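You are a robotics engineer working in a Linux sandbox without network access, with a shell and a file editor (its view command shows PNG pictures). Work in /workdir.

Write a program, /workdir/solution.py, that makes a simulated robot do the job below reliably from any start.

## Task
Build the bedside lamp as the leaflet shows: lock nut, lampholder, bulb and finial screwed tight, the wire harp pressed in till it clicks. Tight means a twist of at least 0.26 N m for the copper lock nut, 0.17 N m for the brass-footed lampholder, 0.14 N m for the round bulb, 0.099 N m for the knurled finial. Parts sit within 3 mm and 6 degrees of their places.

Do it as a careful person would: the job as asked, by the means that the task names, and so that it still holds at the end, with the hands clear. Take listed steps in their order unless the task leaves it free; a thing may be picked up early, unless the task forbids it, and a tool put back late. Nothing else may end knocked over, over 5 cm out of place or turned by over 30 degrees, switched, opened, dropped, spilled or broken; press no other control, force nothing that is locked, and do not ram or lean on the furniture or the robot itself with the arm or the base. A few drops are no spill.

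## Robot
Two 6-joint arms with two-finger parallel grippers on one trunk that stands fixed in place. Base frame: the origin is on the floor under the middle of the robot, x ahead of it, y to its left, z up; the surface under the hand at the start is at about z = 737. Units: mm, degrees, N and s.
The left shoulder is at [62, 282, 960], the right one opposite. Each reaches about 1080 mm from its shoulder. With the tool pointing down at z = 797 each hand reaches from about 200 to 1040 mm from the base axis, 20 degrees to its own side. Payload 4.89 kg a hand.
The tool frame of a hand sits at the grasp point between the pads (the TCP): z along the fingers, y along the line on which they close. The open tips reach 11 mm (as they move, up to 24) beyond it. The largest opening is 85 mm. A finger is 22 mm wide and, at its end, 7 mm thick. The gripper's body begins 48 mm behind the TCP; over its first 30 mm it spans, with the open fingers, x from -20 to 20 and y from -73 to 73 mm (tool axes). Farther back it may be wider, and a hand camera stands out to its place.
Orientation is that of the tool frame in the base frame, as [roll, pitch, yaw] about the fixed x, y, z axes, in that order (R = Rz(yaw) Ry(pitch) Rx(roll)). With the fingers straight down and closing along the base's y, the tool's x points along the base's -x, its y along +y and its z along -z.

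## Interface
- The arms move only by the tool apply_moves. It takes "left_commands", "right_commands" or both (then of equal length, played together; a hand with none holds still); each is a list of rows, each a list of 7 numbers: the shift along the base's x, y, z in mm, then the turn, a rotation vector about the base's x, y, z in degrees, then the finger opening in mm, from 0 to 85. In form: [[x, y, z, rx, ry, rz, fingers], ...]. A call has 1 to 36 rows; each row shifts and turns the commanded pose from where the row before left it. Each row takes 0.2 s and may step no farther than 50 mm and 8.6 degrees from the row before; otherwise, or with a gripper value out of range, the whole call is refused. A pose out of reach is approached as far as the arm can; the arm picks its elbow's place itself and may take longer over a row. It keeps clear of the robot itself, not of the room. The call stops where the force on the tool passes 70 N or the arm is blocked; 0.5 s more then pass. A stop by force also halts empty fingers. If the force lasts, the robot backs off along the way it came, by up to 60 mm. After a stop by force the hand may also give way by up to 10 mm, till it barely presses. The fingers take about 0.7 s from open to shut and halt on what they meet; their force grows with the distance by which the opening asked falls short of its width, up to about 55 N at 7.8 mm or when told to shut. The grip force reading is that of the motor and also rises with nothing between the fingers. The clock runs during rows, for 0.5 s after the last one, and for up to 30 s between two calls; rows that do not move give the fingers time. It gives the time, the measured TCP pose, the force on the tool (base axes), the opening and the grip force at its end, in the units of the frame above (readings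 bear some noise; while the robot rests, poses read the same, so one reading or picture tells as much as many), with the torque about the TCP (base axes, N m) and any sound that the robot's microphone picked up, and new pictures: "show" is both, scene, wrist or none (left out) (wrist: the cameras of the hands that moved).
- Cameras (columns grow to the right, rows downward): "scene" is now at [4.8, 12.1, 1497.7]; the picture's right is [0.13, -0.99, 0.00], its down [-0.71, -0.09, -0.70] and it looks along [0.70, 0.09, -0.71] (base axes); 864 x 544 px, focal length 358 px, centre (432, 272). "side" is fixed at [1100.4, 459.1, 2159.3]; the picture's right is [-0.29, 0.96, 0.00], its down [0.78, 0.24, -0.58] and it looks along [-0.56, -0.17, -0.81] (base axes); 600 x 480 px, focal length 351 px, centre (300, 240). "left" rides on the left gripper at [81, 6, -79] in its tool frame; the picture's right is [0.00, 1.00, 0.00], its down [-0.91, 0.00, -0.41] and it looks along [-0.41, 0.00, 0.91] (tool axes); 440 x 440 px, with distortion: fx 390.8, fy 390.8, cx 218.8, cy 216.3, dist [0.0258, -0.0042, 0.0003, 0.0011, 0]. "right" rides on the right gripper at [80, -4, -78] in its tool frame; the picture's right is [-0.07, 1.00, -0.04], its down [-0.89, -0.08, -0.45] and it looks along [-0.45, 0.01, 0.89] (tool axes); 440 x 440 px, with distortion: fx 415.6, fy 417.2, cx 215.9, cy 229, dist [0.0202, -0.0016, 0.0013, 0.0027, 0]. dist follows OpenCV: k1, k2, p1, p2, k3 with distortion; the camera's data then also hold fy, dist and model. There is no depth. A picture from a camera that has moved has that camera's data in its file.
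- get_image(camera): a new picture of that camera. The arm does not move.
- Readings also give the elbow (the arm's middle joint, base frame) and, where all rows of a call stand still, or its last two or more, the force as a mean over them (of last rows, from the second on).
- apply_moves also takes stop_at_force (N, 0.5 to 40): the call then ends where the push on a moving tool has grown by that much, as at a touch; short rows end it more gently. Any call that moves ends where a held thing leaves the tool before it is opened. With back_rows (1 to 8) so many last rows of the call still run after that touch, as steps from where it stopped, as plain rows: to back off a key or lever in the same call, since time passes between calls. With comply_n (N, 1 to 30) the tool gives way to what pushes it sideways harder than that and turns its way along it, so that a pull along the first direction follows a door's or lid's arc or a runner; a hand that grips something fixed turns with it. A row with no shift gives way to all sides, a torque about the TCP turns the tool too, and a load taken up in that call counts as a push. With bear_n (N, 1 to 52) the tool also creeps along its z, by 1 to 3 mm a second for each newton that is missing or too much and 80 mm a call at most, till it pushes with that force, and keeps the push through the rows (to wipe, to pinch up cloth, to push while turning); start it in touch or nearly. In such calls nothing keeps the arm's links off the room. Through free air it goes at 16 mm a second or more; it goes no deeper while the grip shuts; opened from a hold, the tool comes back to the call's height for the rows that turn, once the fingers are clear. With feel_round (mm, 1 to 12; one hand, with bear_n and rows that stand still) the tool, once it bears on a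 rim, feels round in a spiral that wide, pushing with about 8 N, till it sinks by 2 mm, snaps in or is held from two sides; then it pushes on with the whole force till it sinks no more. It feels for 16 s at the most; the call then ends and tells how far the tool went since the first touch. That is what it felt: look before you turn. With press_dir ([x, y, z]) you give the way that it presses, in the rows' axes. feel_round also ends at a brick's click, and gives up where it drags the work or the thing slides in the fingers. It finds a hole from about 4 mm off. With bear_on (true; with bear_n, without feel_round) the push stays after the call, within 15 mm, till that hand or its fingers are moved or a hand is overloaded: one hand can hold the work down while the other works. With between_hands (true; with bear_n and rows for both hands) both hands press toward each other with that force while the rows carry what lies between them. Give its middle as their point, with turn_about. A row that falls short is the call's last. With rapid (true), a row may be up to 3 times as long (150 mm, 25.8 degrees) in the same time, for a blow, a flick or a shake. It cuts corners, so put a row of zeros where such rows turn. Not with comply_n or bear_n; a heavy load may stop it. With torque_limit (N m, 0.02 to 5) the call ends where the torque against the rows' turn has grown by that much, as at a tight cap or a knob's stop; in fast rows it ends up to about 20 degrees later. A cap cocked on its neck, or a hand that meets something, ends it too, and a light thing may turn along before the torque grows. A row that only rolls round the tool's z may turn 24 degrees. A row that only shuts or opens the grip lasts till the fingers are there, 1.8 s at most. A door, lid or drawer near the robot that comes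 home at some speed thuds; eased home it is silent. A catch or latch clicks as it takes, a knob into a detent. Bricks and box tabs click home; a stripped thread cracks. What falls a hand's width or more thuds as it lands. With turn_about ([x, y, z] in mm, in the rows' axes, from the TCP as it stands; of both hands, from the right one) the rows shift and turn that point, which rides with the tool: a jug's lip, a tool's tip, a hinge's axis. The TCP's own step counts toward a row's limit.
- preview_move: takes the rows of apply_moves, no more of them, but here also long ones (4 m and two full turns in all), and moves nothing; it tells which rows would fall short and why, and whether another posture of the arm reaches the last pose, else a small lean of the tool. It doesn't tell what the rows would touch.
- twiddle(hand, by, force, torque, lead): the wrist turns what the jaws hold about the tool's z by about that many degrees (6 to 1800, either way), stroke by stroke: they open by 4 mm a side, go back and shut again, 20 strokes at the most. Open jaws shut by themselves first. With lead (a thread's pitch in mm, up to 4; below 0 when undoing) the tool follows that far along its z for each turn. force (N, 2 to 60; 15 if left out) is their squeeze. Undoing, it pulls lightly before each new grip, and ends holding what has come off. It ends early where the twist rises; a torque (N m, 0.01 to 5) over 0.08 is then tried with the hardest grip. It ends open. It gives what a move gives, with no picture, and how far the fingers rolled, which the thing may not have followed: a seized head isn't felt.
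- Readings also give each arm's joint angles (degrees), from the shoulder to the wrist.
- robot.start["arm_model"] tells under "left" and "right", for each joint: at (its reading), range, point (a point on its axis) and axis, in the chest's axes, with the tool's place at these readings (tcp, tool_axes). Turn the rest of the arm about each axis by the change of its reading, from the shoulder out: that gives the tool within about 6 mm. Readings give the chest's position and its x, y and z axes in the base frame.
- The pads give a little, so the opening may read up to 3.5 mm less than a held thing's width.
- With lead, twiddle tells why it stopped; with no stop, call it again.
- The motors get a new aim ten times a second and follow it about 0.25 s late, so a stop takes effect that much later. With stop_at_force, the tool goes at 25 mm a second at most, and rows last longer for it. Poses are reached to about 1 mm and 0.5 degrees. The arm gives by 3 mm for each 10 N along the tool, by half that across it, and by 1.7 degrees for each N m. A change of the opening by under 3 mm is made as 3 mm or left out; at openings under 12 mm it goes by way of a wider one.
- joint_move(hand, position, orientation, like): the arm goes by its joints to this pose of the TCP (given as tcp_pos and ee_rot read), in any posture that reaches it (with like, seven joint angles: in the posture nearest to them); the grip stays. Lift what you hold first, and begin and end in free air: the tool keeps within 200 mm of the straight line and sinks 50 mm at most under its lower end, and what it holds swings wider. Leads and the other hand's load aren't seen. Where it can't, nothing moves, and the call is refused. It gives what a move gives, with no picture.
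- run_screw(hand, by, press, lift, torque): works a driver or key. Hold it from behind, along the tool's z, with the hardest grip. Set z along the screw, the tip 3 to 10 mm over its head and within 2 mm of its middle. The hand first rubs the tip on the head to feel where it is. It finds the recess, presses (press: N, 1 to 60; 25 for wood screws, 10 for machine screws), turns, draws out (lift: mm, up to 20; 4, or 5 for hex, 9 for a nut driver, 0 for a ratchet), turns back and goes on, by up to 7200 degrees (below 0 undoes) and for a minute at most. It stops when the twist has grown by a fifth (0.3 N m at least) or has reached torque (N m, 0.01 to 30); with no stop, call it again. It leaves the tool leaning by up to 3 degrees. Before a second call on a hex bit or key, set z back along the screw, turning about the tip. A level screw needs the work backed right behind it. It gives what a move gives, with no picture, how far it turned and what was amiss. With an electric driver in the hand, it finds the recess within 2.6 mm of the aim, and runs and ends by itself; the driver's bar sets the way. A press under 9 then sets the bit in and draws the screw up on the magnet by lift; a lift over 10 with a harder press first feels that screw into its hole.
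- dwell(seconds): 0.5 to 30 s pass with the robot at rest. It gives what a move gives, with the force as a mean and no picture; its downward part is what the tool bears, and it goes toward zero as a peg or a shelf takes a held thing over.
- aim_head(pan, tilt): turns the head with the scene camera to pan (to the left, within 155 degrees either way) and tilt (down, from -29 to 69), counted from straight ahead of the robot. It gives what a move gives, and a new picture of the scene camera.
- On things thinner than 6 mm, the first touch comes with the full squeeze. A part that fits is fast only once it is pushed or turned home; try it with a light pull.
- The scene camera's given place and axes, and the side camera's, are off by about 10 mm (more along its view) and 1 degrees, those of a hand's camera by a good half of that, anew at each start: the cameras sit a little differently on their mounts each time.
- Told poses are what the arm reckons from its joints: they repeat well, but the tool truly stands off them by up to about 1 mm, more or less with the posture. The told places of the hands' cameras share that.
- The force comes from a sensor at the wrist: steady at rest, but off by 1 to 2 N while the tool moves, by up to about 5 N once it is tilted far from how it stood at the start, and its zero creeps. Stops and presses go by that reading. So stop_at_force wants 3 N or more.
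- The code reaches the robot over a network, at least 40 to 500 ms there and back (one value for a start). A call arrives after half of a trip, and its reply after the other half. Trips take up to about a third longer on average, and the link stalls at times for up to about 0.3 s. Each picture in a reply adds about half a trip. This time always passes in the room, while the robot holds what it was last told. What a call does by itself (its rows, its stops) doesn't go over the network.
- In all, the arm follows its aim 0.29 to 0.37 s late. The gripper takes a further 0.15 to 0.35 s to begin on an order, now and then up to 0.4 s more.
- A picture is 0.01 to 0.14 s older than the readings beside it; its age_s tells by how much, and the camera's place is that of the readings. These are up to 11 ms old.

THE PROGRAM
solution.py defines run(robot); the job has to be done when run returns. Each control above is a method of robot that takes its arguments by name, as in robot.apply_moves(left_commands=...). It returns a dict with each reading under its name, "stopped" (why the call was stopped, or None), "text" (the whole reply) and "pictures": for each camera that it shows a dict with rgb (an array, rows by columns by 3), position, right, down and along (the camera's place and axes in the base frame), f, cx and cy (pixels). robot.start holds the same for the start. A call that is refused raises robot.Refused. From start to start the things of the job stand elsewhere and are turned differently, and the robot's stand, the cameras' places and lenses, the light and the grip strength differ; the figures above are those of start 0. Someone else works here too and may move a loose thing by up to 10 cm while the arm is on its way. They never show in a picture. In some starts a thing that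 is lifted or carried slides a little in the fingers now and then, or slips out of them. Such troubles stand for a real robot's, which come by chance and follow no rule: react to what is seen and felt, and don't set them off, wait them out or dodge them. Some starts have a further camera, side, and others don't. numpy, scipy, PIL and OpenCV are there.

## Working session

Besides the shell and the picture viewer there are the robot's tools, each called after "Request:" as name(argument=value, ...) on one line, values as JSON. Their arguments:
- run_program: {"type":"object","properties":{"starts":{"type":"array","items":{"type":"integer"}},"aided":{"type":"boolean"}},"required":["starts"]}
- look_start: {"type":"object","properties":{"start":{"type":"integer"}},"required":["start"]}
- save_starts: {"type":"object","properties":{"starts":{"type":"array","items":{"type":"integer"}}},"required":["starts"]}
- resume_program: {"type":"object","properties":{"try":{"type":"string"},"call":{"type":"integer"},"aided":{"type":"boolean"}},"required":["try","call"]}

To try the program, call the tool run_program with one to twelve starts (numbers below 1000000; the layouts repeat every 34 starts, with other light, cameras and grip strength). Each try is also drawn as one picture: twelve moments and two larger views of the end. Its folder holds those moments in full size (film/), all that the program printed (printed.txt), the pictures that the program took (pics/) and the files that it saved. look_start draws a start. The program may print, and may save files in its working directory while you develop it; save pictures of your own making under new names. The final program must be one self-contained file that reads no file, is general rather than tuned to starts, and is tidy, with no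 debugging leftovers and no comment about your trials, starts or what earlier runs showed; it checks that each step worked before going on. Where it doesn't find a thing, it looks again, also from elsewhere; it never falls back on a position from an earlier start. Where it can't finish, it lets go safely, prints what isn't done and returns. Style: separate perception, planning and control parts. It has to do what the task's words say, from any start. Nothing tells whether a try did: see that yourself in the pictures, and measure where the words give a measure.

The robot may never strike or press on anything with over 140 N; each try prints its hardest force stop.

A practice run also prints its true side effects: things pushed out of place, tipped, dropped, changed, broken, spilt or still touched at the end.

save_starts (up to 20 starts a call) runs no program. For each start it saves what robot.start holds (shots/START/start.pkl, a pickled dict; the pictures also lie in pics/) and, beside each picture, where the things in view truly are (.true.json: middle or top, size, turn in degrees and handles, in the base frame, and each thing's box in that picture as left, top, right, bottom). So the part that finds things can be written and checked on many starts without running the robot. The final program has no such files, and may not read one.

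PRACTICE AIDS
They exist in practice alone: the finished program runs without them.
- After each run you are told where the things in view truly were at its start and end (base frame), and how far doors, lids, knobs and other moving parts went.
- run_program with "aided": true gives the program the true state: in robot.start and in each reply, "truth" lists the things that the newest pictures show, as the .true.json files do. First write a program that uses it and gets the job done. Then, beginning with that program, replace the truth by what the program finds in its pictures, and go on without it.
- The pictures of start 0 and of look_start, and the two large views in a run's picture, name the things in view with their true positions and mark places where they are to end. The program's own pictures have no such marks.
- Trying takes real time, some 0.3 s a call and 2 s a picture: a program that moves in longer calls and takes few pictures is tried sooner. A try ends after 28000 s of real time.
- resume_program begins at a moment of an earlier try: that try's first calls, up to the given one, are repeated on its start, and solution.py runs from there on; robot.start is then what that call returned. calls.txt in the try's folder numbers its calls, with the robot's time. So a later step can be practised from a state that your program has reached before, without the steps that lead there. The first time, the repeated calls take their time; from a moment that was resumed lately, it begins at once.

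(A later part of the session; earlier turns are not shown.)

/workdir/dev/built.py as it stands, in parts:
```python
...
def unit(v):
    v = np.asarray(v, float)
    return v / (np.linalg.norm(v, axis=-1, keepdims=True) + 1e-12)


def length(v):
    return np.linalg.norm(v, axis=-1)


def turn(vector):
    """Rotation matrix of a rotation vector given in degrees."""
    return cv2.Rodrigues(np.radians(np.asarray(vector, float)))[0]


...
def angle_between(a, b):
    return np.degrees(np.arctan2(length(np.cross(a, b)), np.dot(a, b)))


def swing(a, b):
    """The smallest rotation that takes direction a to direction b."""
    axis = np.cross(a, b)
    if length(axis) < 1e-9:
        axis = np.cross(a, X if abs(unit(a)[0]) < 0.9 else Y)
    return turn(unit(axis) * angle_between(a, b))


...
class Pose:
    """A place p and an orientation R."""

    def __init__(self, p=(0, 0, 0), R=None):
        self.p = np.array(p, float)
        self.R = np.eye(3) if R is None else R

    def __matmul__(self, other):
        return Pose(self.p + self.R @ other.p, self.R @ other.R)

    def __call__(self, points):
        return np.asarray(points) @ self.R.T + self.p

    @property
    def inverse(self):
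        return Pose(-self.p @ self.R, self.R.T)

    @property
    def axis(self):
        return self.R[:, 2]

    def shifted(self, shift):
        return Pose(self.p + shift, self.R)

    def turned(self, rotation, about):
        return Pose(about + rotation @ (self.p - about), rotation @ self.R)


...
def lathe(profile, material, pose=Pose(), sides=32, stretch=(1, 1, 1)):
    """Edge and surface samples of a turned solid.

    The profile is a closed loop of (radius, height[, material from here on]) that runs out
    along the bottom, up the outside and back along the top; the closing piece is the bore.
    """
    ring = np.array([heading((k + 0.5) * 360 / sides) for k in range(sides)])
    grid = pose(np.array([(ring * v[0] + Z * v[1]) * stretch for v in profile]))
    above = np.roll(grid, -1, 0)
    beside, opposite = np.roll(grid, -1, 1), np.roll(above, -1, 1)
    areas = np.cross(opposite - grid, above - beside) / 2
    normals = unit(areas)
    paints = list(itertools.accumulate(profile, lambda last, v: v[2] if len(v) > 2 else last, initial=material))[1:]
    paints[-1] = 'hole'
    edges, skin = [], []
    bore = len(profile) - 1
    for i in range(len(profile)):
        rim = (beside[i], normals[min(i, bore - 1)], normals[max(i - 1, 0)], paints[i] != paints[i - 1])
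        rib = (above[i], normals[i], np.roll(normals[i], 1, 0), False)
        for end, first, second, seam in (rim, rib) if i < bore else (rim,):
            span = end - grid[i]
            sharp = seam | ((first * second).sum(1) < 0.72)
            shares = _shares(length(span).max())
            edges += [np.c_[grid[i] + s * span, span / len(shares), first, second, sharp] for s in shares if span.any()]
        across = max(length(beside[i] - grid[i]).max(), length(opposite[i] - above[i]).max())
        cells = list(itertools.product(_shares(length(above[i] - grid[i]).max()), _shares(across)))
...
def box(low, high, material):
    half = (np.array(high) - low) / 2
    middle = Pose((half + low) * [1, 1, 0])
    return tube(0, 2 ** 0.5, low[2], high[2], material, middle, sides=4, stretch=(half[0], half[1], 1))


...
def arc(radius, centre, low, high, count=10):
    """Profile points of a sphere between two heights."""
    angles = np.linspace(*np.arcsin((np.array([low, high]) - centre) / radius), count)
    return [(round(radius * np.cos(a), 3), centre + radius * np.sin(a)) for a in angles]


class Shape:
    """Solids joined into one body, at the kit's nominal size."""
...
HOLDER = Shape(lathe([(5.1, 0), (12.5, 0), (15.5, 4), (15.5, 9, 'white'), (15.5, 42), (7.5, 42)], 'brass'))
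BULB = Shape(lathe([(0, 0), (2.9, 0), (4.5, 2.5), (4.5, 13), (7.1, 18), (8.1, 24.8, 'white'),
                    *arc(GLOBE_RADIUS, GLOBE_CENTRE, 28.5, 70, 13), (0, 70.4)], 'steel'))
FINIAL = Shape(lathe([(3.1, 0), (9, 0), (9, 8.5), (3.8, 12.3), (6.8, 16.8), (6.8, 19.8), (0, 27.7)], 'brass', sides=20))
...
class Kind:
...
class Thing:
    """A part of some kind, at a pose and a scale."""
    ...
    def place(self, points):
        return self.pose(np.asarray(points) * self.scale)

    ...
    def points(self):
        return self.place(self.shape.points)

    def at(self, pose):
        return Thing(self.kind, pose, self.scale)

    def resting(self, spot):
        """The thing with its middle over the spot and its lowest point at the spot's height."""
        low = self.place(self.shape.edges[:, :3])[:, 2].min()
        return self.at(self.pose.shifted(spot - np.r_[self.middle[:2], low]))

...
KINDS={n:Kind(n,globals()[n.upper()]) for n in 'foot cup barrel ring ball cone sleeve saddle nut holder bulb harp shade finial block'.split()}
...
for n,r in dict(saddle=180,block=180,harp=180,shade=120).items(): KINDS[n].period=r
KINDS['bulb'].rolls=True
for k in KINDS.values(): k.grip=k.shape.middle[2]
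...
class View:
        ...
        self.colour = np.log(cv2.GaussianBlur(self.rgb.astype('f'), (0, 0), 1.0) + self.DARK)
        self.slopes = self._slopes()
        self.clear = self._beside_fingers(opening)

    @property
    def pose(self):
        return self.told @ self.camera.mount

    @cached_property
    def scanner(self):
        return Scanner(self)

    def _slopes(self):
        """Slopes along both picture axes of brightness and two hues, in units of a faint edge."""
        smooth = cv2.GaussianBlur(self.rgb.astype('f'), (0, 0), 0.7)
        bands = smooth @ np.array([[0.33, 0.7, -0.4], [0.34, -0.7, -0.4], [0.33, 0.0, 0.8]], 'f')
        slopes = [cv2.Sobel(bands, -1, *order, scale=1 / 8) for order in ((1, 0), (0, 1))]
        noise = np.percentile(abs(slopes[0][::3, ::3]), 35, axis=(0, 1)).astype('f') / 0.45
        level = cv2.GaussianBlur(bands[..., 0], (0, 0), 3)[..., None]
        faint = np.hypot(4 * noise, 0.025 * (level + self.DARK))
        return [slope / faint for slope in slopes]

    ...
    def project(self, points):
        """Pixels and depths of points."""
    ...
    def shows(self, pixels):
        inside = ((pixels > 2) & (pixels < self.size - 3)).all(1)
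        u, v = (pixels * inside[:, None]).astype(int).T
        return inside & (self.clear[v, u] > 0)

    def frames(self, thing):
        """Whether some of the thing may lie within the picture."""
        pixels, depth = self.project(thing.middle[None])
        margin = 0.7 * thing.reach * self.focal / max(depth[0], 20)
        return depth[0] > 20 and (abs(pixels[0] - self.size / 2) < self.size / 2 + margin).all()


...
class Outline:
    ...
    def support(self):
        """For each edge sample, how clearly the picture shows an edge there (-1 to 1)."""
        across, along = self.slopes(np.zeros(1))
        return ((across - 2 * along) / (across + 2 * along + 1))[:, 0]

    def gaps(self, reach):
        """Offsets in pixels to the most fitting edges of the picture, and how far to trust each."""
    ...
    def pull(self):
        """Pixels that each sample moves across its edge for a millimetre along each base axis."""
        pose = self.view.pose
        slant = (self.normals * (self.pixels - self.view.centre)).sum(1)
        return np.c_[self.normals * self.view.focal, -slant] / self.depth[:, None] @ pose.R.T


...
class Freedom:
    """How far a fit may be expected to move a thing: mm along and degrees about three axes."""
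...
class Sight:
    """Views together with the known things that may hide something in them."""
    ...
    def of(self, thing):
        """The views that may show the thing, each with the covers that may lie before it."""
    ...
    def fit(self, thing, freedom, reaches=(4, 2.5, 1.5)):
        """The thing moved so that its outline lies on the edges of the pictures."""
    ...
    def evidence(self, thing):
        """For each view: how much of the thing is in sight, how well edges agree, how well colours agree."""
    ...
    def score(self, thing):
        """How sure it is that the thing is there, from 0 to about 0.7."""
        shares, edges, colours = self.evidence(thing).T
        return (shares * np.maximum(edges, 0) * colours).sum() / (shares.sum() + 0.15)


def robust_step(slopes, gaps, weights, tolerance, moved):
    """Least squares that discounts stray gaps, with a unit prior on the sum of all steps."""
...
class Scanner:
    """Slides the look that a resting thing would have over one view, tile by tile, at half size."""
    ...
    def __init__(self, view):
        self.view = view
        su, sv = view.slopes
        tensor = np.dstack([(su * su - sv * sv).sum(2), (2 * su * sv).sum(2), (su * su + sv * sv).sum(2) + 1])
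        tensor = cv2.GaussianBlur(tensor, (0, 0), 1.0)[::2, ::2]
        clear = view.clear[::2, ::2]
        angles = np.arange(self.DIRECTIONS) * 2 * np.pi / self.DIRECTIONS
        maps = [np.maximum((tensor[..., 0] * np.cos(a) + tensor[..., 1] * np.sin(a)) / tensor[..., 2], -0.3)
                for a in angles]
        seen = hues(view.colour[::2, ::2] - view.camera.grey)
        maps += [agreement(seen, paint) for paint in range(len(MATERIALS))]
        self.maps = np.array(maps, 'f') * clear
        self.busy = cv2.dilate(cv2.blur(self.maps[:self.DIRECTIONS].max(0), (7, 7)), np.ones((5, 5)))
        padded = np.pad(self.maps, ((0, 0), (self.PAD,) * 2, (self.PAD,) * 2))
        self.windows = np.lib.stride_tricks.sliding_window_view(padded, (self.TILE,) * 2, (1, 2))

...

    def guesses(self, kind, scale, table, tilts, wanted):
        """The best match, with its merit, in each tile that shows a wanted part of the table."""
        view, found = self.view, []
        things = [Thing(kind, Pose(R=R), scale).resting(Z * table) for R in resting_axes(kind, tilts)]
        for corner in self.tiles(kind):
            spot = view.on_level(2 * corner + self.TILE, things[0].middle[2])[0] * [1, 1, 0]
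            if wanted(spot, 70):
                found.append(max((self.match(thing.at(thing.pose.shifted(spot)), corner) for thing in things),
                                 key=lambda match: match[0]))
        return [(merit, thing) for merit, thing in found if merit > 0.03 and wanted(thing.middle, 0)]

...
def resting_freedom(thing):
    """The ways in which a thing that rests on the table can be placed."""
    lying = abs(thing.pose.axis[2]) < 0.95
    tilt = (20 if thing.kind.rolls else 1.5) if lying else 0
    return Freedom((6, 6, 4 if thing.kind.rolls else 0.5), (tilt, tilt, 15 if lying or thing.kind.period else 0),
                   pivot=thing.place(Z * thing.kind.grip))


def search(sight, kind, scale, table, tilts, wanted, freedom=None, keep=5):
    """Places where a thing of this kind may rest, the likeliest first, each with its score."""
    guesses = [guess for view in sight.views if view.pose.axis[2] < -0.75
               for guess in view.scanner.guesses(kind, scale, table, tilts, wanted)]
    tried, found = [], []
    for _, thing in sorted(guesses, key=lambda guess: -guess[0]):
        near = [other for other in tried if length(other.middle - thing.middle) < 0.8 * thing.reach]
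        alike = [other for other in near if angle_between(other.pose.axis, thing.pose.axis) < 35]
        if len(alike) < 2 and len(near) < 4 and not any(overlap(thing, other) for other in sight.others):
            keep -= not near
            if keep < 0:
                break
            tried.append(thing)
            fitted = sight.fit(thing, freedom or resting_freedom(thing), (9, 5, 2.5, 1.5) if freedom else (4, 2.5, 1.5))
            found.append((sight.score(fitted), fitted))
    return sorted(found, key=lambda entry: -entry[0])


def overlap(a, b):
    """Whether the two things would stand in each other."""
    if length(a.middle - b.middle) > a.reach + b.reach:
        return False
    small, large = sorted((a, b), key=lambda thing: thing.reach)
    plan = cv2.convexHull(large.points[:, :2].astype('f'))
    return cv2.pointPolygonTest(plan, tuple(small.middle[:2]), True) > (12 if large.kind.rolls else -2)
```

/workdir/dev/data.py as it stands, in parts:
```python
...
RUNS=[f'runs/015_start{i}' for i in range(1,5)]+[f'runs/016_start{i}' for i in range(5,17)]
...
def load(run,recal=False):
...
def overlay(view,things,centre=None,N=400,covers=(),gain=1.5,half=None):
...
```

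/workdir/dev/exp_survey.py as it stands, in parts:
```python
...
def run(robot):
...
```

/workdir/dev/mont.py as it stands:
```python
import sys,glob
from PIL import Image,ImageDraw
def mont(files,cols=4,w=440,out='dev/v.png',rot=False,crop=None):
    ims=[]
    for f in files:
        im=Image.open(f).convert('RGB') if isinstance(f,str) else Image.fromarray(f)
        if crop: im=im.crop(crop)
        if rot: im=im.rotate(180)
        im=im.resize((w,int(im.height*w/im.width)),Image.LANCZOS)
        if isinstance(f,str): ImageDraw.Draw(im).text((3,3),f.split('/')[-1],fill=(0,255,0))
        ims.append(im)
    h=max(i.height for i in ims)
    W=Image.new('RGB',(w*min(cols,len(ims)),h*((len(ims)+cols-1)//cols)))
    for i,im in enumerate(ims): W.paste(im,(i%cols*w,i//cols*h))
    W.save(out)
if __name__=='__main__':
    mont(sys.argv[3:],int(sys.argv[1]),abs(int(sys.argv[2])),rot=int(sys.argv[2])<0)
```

View /workdir/dev/v.png

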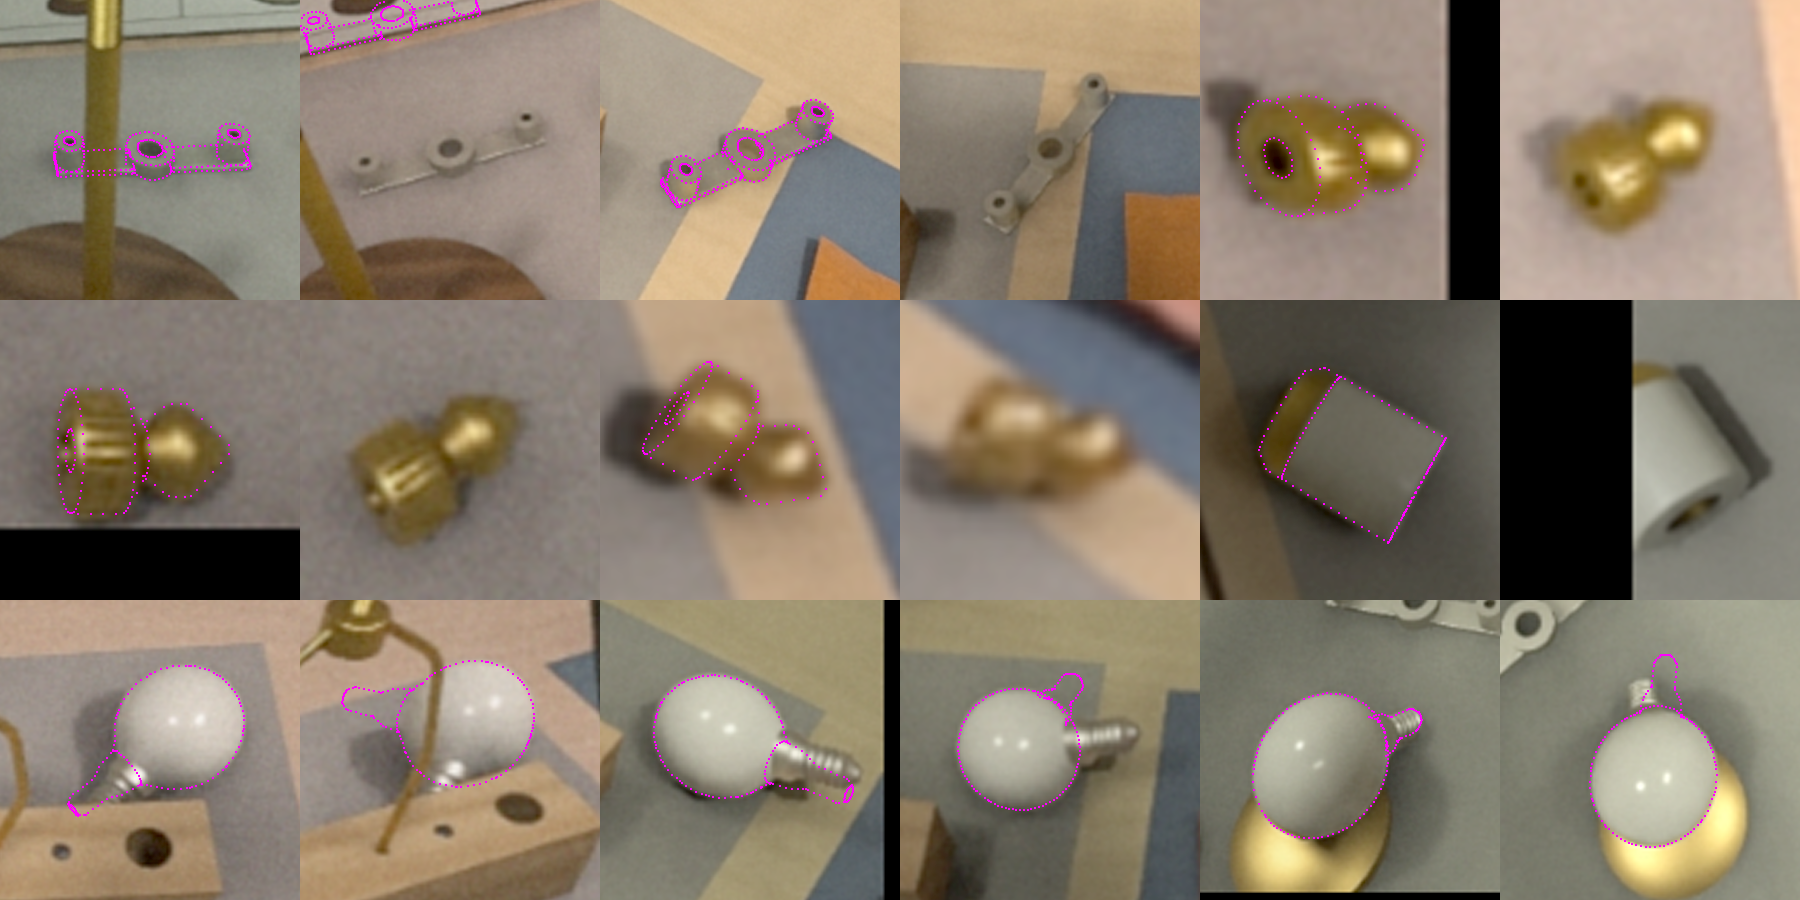

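```bash
cd /workdir
python3 - <<'E'
s=open('src/10_models.py').read()
s=s.replace("paints[i] != paints[i - 1])","len(profile[i]) > 2 or i in (0, bore))")
s=s.replace("""(4.5, 2.5), (4.5, 13), (7.1, 18), (8.1, 24.8, 'white'),
                    *arc(""","""*((4.5, z, 'steel') for z in (2.5, 6, 9.5, 13)), (7.1, 18),
                    (8.1, 24.8, 'white'), *arc(""")
s=s.replace("""along the bottom, up the outside and back along the top; the closing piece is the bore.
""","""along the bottom, up the outside and back along the top; the closing piece is the bore.
    Where a material is named, a line shows. An edge sample holds its place, its span, the normals
    of its two faces and whether it is a line; a surface sample its place, area vector and material.
""")
open('src/10_models.py','w').write(s)

s=open('src/20_perception.py').read()
s=s.replace("np.hypot(4 * noise, 0.025 * (level + self.DARK))","np.hypot(3.5 * noise, 0.018 * (level + self.DARK))")
a=s.index("        self.maps = np.array(maps, 'f') * clear");b=s.index("    def guesses(")
s=s[:a]+'''        padded = np.pad(np.array(maps, 'f') * clear, ((0, 0), (self.PAD,) * 2, (self.PAD,) * 2))
        self.maps = padded[:, self.PAD:-self.PAD, self.PAD:-self.PAD]
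        self.windows = np.lib.stride_tricks.sliding_window_view(padded, (self.TILE,) * 2, (1, 2))

    def blank(self, thing):
        """Leaves out what a known thing accounts for."""
        pixels = self.view.project(thing.points)[0]
        u, v = (pixels[self.view.shows(pixels)] / 2).round().astype(int).T
        taken = np.zeros(self.maps.shape[1:], np.uint8)
        taken[v, u] = 1
        self.maps[:self.DIRECTIONS] *= 1 - cv2.erode(cv2.dilate(taken, np.ones((5, 5))), np.ones((3, 3)))

    def tiles(self, kind):
        """Corners of the tiles that hold both edges and the kind's main colour."""
        paint = np.bincount(kind.shape.spots[:, 6].astype(int)).argmax()
        busy = cv2.dilate(cv2.blur(self.maps[:self.DIRECTIONS].max(0), (7, 7)), np.ones((5, 5)))
        hope = cv2.blur(self.maps[self.DIRECTIONS + paint], (5, 5)) * busy
        return [np.array([u, v]) for v in range(0, hope.shape[0], self.TILE) for u in range(0, hope.shape[1], self.TILE)
                if hope[v:v + self.TILE, u:u + self.TILE].max() > 0.17]

'''+s[b:]
s=s.replace("/ tensor[..., 2], -0.3)","/ tensor[..., 2], -0.6)")
a=s.index("def search(");b=s.index("def overlap(")
s=s[:a]+'''def best_roll(sight, thing):
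    """A round thing turned about its centre into the direction that the pictures bear out best."""
    centre = thing.place(Z * thing.kind.grip)
    views = sorted(sight.of(thing), key=lambda pair: -Outline(thing, *pair).weights.sum())[:5]

    def backing(guess):
        outlines = [Outline(guess, view, covers) for view, covers in views]
        return sum(outline.weights @ (outline.support() - 0.05) for outline in outlines if len(outline.points) > 5)

    directions = [turn(Z * yaw) @ turn(X * tilt) @ Z for tilt in thing.kind.rolls
                  for yaw in np.arange(0, 360, 13 / max(np.sin(np.radians(tilt)), 0.01))]
    guesses = [thing.at(thing.pose.turned(swing(thing.pose.axis, axis), centre)) for axis in directions]
    fits = [sight.fit(guess, resting_freedom(guess)) for guess in sorted(guesses, key=backing)[-4:]]
    return max([thing, *fits], key=backing)


class Search:
    """Looks through some views for things that rest on the table, beside those already known."""

    def __init__(self, views, known):
        self.sight = Sight(views)
        self.scanners = [Scanner(view) for view in views if view.pose.axis[2] < -0.7]
        for thing in known:
            self.claim(thing)

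    def claim(self, thing):
        self.sight.others.append(thing)
        for scanner in self.scanners:
            scanner.blank(thing)

    def find(self, kind, scene, tilts, freedom=None, places=4):
        """Things of this kind that the views may show, the likeliest first, each with its score."""
        guesses = [guess for scanner in self.scanners for guess in scanner.guesses(kind, scene, tilts)]
        guesses = [guess for guess in guesses if not any(overlap(guess[1], other) for other in self.sight.others)]
        found = []
        while guesses and len(found) < places:
            merits = np.array([merit for merit, _ in guesses])
            centres = np.array([thing.place(Z * kind.grip) if kind.rolls else thing.middle for _, thing in guesses])
            apart = cdist(centres, centres)
            near = apart < (20 if freedom else 7)
            best = (near @ merits ** 2 + merits ** 2).argmax()
            starts = []
            for i in np.argsort(-merits):
                thing = guesses[i][1]
                if near[best, i] and sum(np.allclose(other.pose.R, thing.pose.R) for other in starts) < 1 + bool(freedom):
                    starts.append(thing)
            fits = [self.sight.fit(thing, freedom or resting_freedom(thing), (9, 5, 2.5, 1.5)[not freedom:])
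                    for thing in starts[:4]]
            found.append(max(((self.sight.score(thing), thing) for thing in fits), key=lambda entry: entry[0]))
            guesses = [guess for guess, gap in zip(guesses, apart[best]) if gap > 10]
        found.sort(key=lambda entry: -entry[0])
        if found and kind.rolls and any(tilts):
            thing = best_roll(self.sight, found[0][1])
            found[0] = (self.sight.score(thing), thing)
        return found


def harp_in(block, sight):
    """The harp that stands in one end of the block, with its score."""
    fits = []
    for yaw in (0, 180):
        pose = block.pose @ Pose(R=turn(Z * yaw)) @ Pose(np.array(HARP_IN_BLOCK) * block.scale)
        fits.append(sight.fit(Thing(KINDS['harp'], pose, block.scale), Freedom((2, 2, 1), (2, 2, 2), pivot=pose.p)))
    return max(((sight.score(thing), thing) for thing in fits), key=lambda entry: entry[0])


def find_leaflet(spots, table):
    """The leaning sheet on which most of the spots lie, a little oversized, or None."""
    spots = spots[(spots[:, 2] > table + 15) & (spots[:, 2] < table + LEAFLET_LENGTH)]
    if len(spots) < 30:
        return None
    a, b, c = spots[np.random.default_rng(0).integers(len(spots), size=(3, 200))]
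    normals = unit(np.cross(b - a, c - a))
    on = abs(spots @ normals.T - (a * normals).sum(1)) < 4 * (length(normals) > 0.5)
    spots = spots[on[:, on.sum(0).argmax()]]
    spots = spots[length(spots - np.median(spots, axis=0)) < LEAFLET_LENGTH]
    middle = spots.mean(0)
    normal = np.linalg.svd(spots - middle, full_matrices=False)[2][2]
    normal *= np.sign(normal[2])
    across = unit(np.cross(Z, normal))
    up = np.cross(normal, across)
    low, high = np.percentile((spots - middle) @ across, [1, 99])
    foot = middle + across * (low + high) / 2 + up * (table - middle[2]) / max(up[2], 0.3)
    half = (high - low) / 2 + 30
    sheet = Shape(box((-half, 0, -3), (half, LEAFLET_LENGTH, 0), 'white'))
    return Thing(Kind('leaflet', sheet), Pose(foot, np.c_[across, up, normal]), 1.0)


def adjust(camera, views, things, known):
    """Fits the camera's mount together with the places of upright things, the table's height and
    the kit's scale; returns the last two."""
    things = list(things)
    sights = [Sight(views, [other for other in known if other is not thing]) for thing in things]
    spread = np.r_[[2] * 3, np.radians([0.3] * 3), 5, 0.03, [3] * (2 * len(things))]
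    moved = np.zeros(len(spread))
    for reach in (3.5, 2.5, 1.5, 1.5):
        rows = []
        for i, (thing, sight) in enumerate(zip(things, sights)):
            for outline in (Outline(thing, view, covers) for view, covers in sight.of(thing)):
                if len(outline.points) > 5:
                    eye, pull, (gaps, trust) = outline.view.pose, outline.pull(), outline.gaps(reach)
                    own = np.zeros((len(pull), len(things), 2))
                    own[:, i] = pull[:, :2]
                    rows.append(np.c_[-pull @ eye.R, np.cross(pull, outline.points - eye.p) @ eye.R, pull[:, 2],
                                      ((outline.points - thing.pose.p) * pull).sum(1), own.reshape(len(pull), -1),
                                      gaps, trust * outline.weights / np.sqrt(outline.weights.sum() + 100)])
        if not rows:
            break
        rows = np.vstack(rows)
        step = robust_step(rows[:, :-2] * spread, rows[:, -2], rows[:, -1], reach / 2.5, moved)
        moved += step
        step = step * spread
        camera.mount = camera.mount @ Pose(step[:3], turn(np.degrees(step[3:6])))
        things = [Thing(thing.kind, thing.pose.shifted(np.r_[shift, step[6]]), thing.scale * (1 + step[7]))
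                  for thing, shift in zip(things, step[8:].reshape(-1, 2))]
    return things[0].pose.p[2], things[0].scale


'''+s[b:]
s=s.replace('''    @cached_property
    def scanner(self):
        return Scanner(self)

''','')
s=s.replace("def guesses(self, kind, scale, table, tilts, wanted):","def guesses(self, kind, scene, tilts):").replace("Pose(R=R), scale).resting(Z * table)","Pose(R=R), scene.scale).resting(Z * scene.table)").replace("if wanted(spot, 70)","if scene.may_hold_parts(spot, 70)").replace("and wanted(thing.middle, 0)","and scene.may_hold_parts(thing.middle)")
s=s.replace("""    plan = cv2.convexHull(large.points[:, :2].astype('f'))
    return cv2.pointPolygonTest(plan, tuple(small.middle[:2]), True) > (12 if large.kind.rolls else -2)""","""    depth = cv2.pointPolygonTest(large.footprint, tuple(small.middle[:2]), True)
    return depth > (14 if KINDS['bulb'] in (a.kind, b.kind) else -2)""")
open('src/20_perception.py','w').write(s)
s=open('src/12_tmp.py').read()
s=s.replace('''    def at(self, pose):''','''    @cached_property
    def footprint(self):
        return cv2.convexHull(self.points[:, :2].astype('f'))

    def at(self, pose):''').replace("    @property\n    def points","    @cached_property\n    def points").replace("KINDS['bulb'].rolls=True","KINDS['bulb'].rolls=(54,71,88,105)\nHARP_IN_BLOCK=(-30.5,0,4);LEAFLET_LENGTH=310")
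s+='''
class Scene:
    def __init__(s): s.table,s.scale,s.leaflet=737,.975,None
    def may_hold_parts(s,p,m=0): return 500-m<p[0]<1130+m and abs(s.leaflet.pose.inverse(p)[0])<460+m
'''
open('src/12_tmp.py','w').write(s)
E
cat > dev/t4.py <<'E'
from data import *
from multiprocessing import Pool
cv2.setNumThreads(1)
def one(run):
    V,T,cams=load(run);G=[Thing(KINDS[n],Pose(p,R),s) for n,p,R,s in pickle.load(open(run+'/gt.pkl','rb'))]
    out=f'{run[14:]:2}';t0=time.time();sc=Scene();sc.leaflet=find_leaflet(np.vstack([c.spots for c in cams.values()]),737)
    S=Search(V,[sc.leaflet]);f=S.find(KINDS['foot'],sc,(0,),Freedom((15,15,10),scale=.04))[0][1];sc.table,sc.scale=f.pose.p[2],f.scale;S.claim(f);got=[f]
    s0=G[0].scale;z0=np.mean([t['centre'][2]-KINDS[n].shape.middle[2]*s0 for n,t in T if t['tilt']==0 and n!='harp']);o2=f'{run[14:]:2} dz {sc.table-z0:.1f} ds {(sc.scale/s0-1)*100:.1f}'
    for n in 'shade block harp cup barrel ball cone nut ring ring holder bulb saddle sleeve finial'.split():
        k=KINDS[n];F=[harp_in(got[-1],S.sight)] if n=='harp' else S.find(k,sc,k.rests)
        gs=[g for g in G if g.kind is k];ok=lambda t:any(length(t.middle-g.middle)<4 and angle_between(t.pose.axis,g.pose.axis)<15 for g in gs)
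        good=max([s for s,t in F if ok(t)],default=0);bad=max([s for s,t in F if not ok(t)],default=0)
        out+=f" {n[:4]} {good*100:2.0f}/{bad*100:2.0f}{'!' if good<bad*1.2 else ' '}";S.claim(F[0][1]);got.append(F[0][1])
    up=[t for t in got if t.kind.name in 'foot cup barrel ball cone nut ring sleeve shade'.split()]
    for h,c in cams.items():
        W=[v for v in V if v.camera is c];m0=c.mount.p;z,s=adjust(c,W,up,got);E=[]
        for t in up:
            if len(Sight(W).evidence(t))>2:
                m=Sight(W).fit(Thing(t.kind,t.pose,s).resting(np.r_[t.middle[:2],z]),Freedom((3,3,0))).middle;E.append(min((m-u['centre'] for n,u in T),key=length)[:2])
        o2+=f' | {h} dm {(c.mount.p-m0).round(1)} dz {z-z0:.1f} ds {(s/s0-1)*100:.1f} err {np.mean(E,0).round(1)}'
    lf=[t for v in V for t in v.l['truth'] if t['name']=='leaflet' and abs(t['centre'][1]-100)<250]
    return out+f' {time.time()-t0:.0f}s',o2+f" leaf {sc.leaflet.pose.inverse(lf[0]['centre']).round()} {sc.leaflet.shape.points[:,0].max():.0f} {lf[0]['size']}"
R=Pool(2).map(one,RUNS);print('\n'.join(r[0] for r in R));print('\n'.join(r[1] for r in R))
E
export OMP_NUM_THREADS=1 OPENBLAS_NUM_THREADS=1; time python3 dev/t4.py
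```

```text
1  shad 62/ 1  bloc 73/44  harp 40/ 0  cup 64/16  barr 69/15  ball 54/ 8  cone 67/ 4  nut 68/11  ring 78/10  ring 67/10  hold 59/17  bulb 54/12  sadd 46/16  slee 34/24  fini 32/13  29s
2  shad 53/ 2  bloc 65/44  harp 50/ 0  cup 55/26  barr 50/10  ball 36/ 4  cone 42/ 7  nut 68/13  ring 69/ 8  ring 59/ 8  hold 42/14  bulb  0/38! sadd 18/18! slee 38/ 8  fini 15/10  28s
3  shad 51/ 5  bloc 70/13  harp 52/ 0  cup 67/18  barr 62/13  ball 61/ 8  cone 47/ 8  nut 81/11  ring 67/11  ring 59/11  hold 52/31  bulb  0/49! sadd 50/15  slee 57/ 3  fini 30/ 7  30s
4  shad 62/ 2  bloc 66/39  harp 48/ 0  cup 78/22  barr 77/13  ball 58/12  cone 33/ 9  nut 45/ 7  ring 68/11  ring 61/11  hold 57/16  bulb 46/11  sadd 37/16  slee 48/ 8  fini 35/16  28s
5  shad 49/23  bloc 53/38  harp 38/ 0  cup 70/15  barr 72/ 7  ball 51/13  cone 55/ 5  nut 34/ 5  ring 67/ 7  ring 65/ 7  hold 55/27  bulb 44/ 5  sadd 43/ 8  slee 41/ 5  fini 25/10  29s
6  shad 48/ 1  bloc 61/43  harp 52/ 0  cup 69/24  barr 53/ 9  ball 55/ 9  cone 54/ 5  nut 74/ 9  ring 46/ 3  ring 41/ 3  hold 28/16  bulb  0/33! sadd 42/11  slee 36/ 3  fini 22/ 7  28s
7  shad 54/ 3  bloc 71/38  harp 49/ 0  cup 69/24  barr 78/ 7  ball 36/ 5  cone 53/ 9  nut 79/ 8  ring 79/15  ring 70/15  hold  0/17! bulb  0/ 5! sadd 16/ 6  slee 52/ 3  fini 29/15  29s
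8  shad 60/41  bloc 73/51  harp 45/ 0  cup 71/17  barr 52/10  ball 58/11  cone 60/ 5  nut 51/11  ring 79/11  ring 60/11  hold 50/14  bulb  0/51! sadd 38/14  slee 37/ 9  fini 15/ 7  35s
9  shad 61/ 1  bloc 69/14  harp 38/ 0  cup 71/17  barr 64/ 5  ball 56/ 7  cone 49/ 5  nut 76/15  ring 70/ 9  ring 35/ 9  hold 52/15  bulb  0/36! sadd 22/ 5  slee 41/ 3  fini 26/ 8  33s
10 shad 59/15  bloc 61/27  harp 50/ 0  cup 70/30  barr 62/18  ball 58/ 6  cone 61/ 5  nut 69/10  ring 72/11  ring 69/11  hold 60/14  bulb  0/59! sadd 44/15  slee 58/ 5  fini 24/ 9  32s
11 shad 46/ 2  bloc 66/47  harp 43/ 0  cup 71/21  barr 69/ 4  ball 45/ 6  cone 52/ 6  nut 63/ 8  ring 77/ 9  ring 65/ 9  hold 37/16  bulb  0/30! sadd 32/11  slee 33/ 4  fini 24/17  28s
12 shad 62/14  bloc 67/49  harp 40/ 0  cup 62/24  barr 56/ 6  ball 54/ 3  cone 44/ 5  nut 54/11  ring 72/ 9  ring 44/ 9  hold 41/14  bulb  0/34! sadd 40/14  slee 53/ 6  fini 21/13  28s
13 shad 46/ 0  bloc 73/51  harp 45/ 0  cup 72/20  barr 64/ 8  ball 53/ 3  cone 55/ 6  nut 45/14  ring 78/10  ring 58/10  hold 63/16  bulb  0/41! sadd 20/ 7  slee 54/ 5  fini 31/18  31s
14 shad 56/14  bloc 69/44  harp 50/ 0  cup 26/22! barr 68/27  ball 62/ 1  cone 52/ 5  nut 78/13  ring 68/11  ring 61/11  hold 60/15  bulb 46/38  sadd 38/ 9  slee 42/ 8  fini 28/ 6  28s
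15 shad 54/ 1  bloc 48/37  harp 49/ 0  cup 49/17  barr 62/ 9  ball 55/ 4  cone 48/ 5  nut 65/ 4  ring 53/11  ring 45/11  hold 54/13  bulb  0/44! sadd 37/16  slee  0/12! fini 26/ 8  29s
16 shad 54/ 3  bloc 54/37  harp 45/ 0  cup 70/12  barr 35/ 7  ball 60/ 5  cone 57/ 3  nut 50/ 9  ring 78/12  ring 75/12  hold 53/14  bulb 45/ 5  sadd 36/15  slee 47/ 7  fini 35/ 4  28s
1  dz 0.8 ds -0.6 | left dm [-0.5 -0.1  0.2] dz 1.6 ds -0.2 err [-0.5 -1. ] | right dm [-0.3 -0.3 -0.3] dz 0.6 ds -0.4 err [-0.6 -1.3] leaf [  5. 153. -19.] 206 [399.0, 183.0, 252.0]
2  dz -0.4 ds -0.7 | left dm [ 0.2  1.3 -0.4] dz -0.1 ds -0.5 err [ 0.8 -0.1] | right dm [ 0.3  0.6 -0.4] dz -0.1 ds -0.7 err [ 0.4 -0.4] leaf [  0. 176. -19.] 223 [420.0, 193.0, 265.0]
3  dz -0.4 ds -0.3 | left dm [-1.1 -0.6 -0.9] dz 0.4 ds -0.5 err [-0.1  0.5] | right dm [ 0.6 -0.5  0. ] dz -0.3 ds -0.5 err [-0.1 -0.3] leaf [ 11. 189. -22.] 231 [452.0, 207.0, 286.0]
4  dz -0.1 ds -0.5 | left dm [-0.3 -0.3 -0.8] dz 0.7 ds -0.3 err [-0.1  0.9] | right dm [ 0.9  0.4 -0.3] dz 0.6 ds -0.3 err [-0.1  0.5] leaf [  2. 168. -20.] 218 [411.0, 188.0, 259.0]
5  dz 0.6 ds -0.9 | left dm [ 1.  -0.3 -0.9] dz 0.5 ds -0.5 err [-1.1  0.4] | right dm [-0.  -0.3 -0.9] dz 0.9 ds -0.7 err [-0.7 -0.3] leaf [  8. 171. -19.] 210 [409.0, 188.0, 258.0]
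6  dz -0.5 ds -0.5 | left dm [-0.3  0.6 -0.7] dz 1.2 ds -0.3 err [-0.3 -0.8] | right dm [-0.5  0.1  0.3] dz -0.1 ds -0.6 err [-0.2 -0.9] leaf [ 12. 178. -20.] 217 [424.0, 195.0, 268.0]
7  dz 0.6 ds -0.8 | left dm [ 0.8  0.6 -0.5] dz 0.1 ds -0.6 err [-0.9  0.3] | right dm [0.2 0.1 0.1] dz 0.0 ds -0.7 err [-0.7  0.5] leaf [  1. 173. -19.] 216 [407.0, 186.0, 257.0]
8  dz 1.4 ds -1.1 | left dm [ 0.4  0.6 -0.8] dz 0.7 ds -0.5 err [-0.4  1.1] | right dm [ 0.6  0.3 -0.2] dz 0.9 ds -0.8 err [ 0.6 -0.4] leaf [  9. 170. -20.] 224 [432.0, 198.0, 273.0]
9  dz 1.2 ds -0.9 | left dm [ 0.4 -0.5 -0.2] dz 0.7 ds -0.2 err [-0.8 -1.1] | right dm [ 0.6 -0.2 -0.1] dz 0.3 ds -0.4 err [ 0.1 -0.8] leaf [  6. 168. -21.] 220 [430.0, 197.0, 272.0]
10 dz 0.1 ds -0.4 | left dm [-0.   0.1 -0.8] dz 0.7 ds -0.4 err [-0.1  0.4] | right dm [ 0.5  0.4 -0.5] dz 0.2 ds -0.8 err [-1.   0.5] leaf [  1. 160. -19.] 210 [395.0, 181.0, 249.0]
11 dz 0.5 ds -1.3 | left dm [ 0.8  0.9 -0.4] dz -0.2 ds -0.6 err [ 0.3 -0.2] | right dm [ 0.2  0.1 -0.5] dz -0.1 ds -1.0 err [-0.3  0.3] leaf [  5. 172. -20.] 228 [438.0, 201.0, 277.0]
12 dz 0.1 ds -0.5 | left dm [ 0.5  0.5 -0.3] dz 0.4 ds -0.3 err [0.1 0.8] | right dm [ 0.2 -0.5  0.1] dz 0.8 ds -0.2 err [ 1.8 -0.6] leaf [  6. 156. -18.] 210 [395.0, 181.0, 249.0]
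13 dz 1.8 ds -0.9 | left dm [1.3 0.5 0. ] dz 1.4 ds -0.5 err [0.7 0.3] | right dm [ 0.1 -0.3  0.1] dz 0.7 ds -0.6 err [-0.2  0.3] leaf [ 12. 160. -20.] 206 [399.0, 183.0, 252.0]
14 dz -0.2 ds -0.7 | left dm [-0.7  1.3 -0. ] dz 0.3 ds -0.5 err [-0.4 -0.3] | right dm [ 0.2  0.  -0.1] dz 0.1 ds -0.7 err [ 0.3 -0.8] leaf [  3. 174. -20.] 223 [429.0, 197.0, 271.0]
15 dz 0.1 ds -0.4 | left dm [-1.8 -0.1 -1.5] dz 1.0 ds -0.7 err [-1.8  0.2] | right dm [ 0.2 -0.3  0.1] dz 0.6 ds -0.5 err [-0.7 -0.3] leaf [ 13. 164. -20.] 219 [428.0, 196.0, 271.0]
16 dz 0.8 ds -0.6 | left dm [0.5 0.8 0.4] dz 0.1 ds -0.5 err [ 0.3 -1.2] | right dm [-0.3 -0.2  0.2] dz 0.4 ds 0.0 err [-0.3 -0.2] leaf [ -3. 162. -18.] 206 [388.0, 178.0, 245.0]
real	3m59.734s
user	7m51.230s
sys	0m1.522s
```

```bash
cd /workdir && cat > dev/t5.py <<'E'
from data import *
ims=[]
for a in sys.argv[1:]:
    i,n=a.split(':');run=RUNS[int(i)-1]
    V,T,cams=load(run);G=[Thing(KINDS[n],Pose(p,R),s) for n,p,R,s in pickle.load(open(run+'/gt.pkl','rb'))]
    foot=[g for g in G if g.kind.name=='foot'][0];k=KINDS[n];g=[g for g in G if g.kind is k][0]
    sc=Scene();sc.leaflet=find_leaflet(np.vstack([c.spots for c in cams.values()]),737);sc.table,sc.scale=foot.pose.p[2],foot.scale
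    Q=Search(V,[sc.leaflet]+[t for t in G if t is not g]);S=Q.sight
    F=Q.find(k,sc,k.rests)
    print(a,'gt',round(S.score(g),2),[(round(float(s),2),int(length(t.middle-g.middle)),int(angle_between(t.pose.axis,g.pose.axis))) for s,t in F[:5]],[o.kind.name for o in S.others if overlap(g,o)])
    Gs=sorted([(round(float(m),2),int(length(t.middle-g.middle))) for v in Q.scanners for m,t in v.guesses(k,sc,k.rests)])[::-1]
    print('   ',Gs[:4],[(j,x) for j,x in enumerate(Gs) if x[1]<10][:3])
    vs=sorted([v for v in V if v.frames(g)],key=lambda v:-Outline(g,v).weights.sum());b=min((t for s,t in F),key=lambda t:length(t.middle-g.middle)//30)
    ims+=[overlay(vs[0],[g],N=300,half=g.reach*1.6)]+[overlay(v,[b],centre=g.middle,N=300,half=g.reach*1.6) for v in vs[:2]]
mont(ims,6,300)
E
python3 dev/t5.py 7:holder 7:bulb 15:sleeve 3:bulb 10:bulb 13:bulb
```

```text
7:holder gt 0.26 [(0.31, 0, 1), (0.11, 601, 139), (0.07, 237, 130), (0.04, 273, 46)] []
    [(0.34, 600), (0.26, 608), (0.26, 235), (0.25, 508)] [(6, (0.23, 7)), (7, (0.23, 1))]
7:bulb gt 0.44 [(0.44, 0, 0), (0.05, 566, 10), (0.03, 191, 63), (0.03, 191, 35)] []
    [(0.54, 4), (0.48, 11), (0.47, 12), (0.46, 13)] [(0, (0.54, 4)), (7, (0.36, 3)), (10, (0.27, 4))]
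15:sleeve gt 0.3 [(0.12, 5, 0), (0.05, 617, 0), (0.04, 606, 0), (0.01, 483, 0)] []
    [(0.45, 4), (0.25, 0), (0.17, 606), (0.16, 615)] [(0, (0.45, 4)), (1, (0.25, 0))]
3:bulb gt 0.49 [(0.48, 16, 79), (0.05, 434, 137), (0.04, 337, 31), (0.03, 520, 102)] []
    [(0.51, 2), (0.48, 3), (0.43, 22), (0.43, 9)] [(0, (0.51, 2)), (1, (0.48, 3)), (3, (0.43, 9))]
10:bulb gt 0.5 [(0.6, 10, 49), (0.1, 500, 64), (0.06, 187, 88), (0.04, 678, 92)] []
    [(0.54, 4), (0.45, 5), (0.45, 4), (0.42, 9)] [(0, (0.54, 4)), (1, (0.45, 5)), (2, (0.45, 4))]
13:bulb gt 0.4 [(0.41, 7, 38), (0.06, 282, 55), (0.03, 708, 128), (0.02, 298, 106)] []
    [(0.5, 14), (0.5, 4), (0.45, 21), (0.37, 21)] [(1, (0.5, 4)), (6, (0.26, 8))]
```

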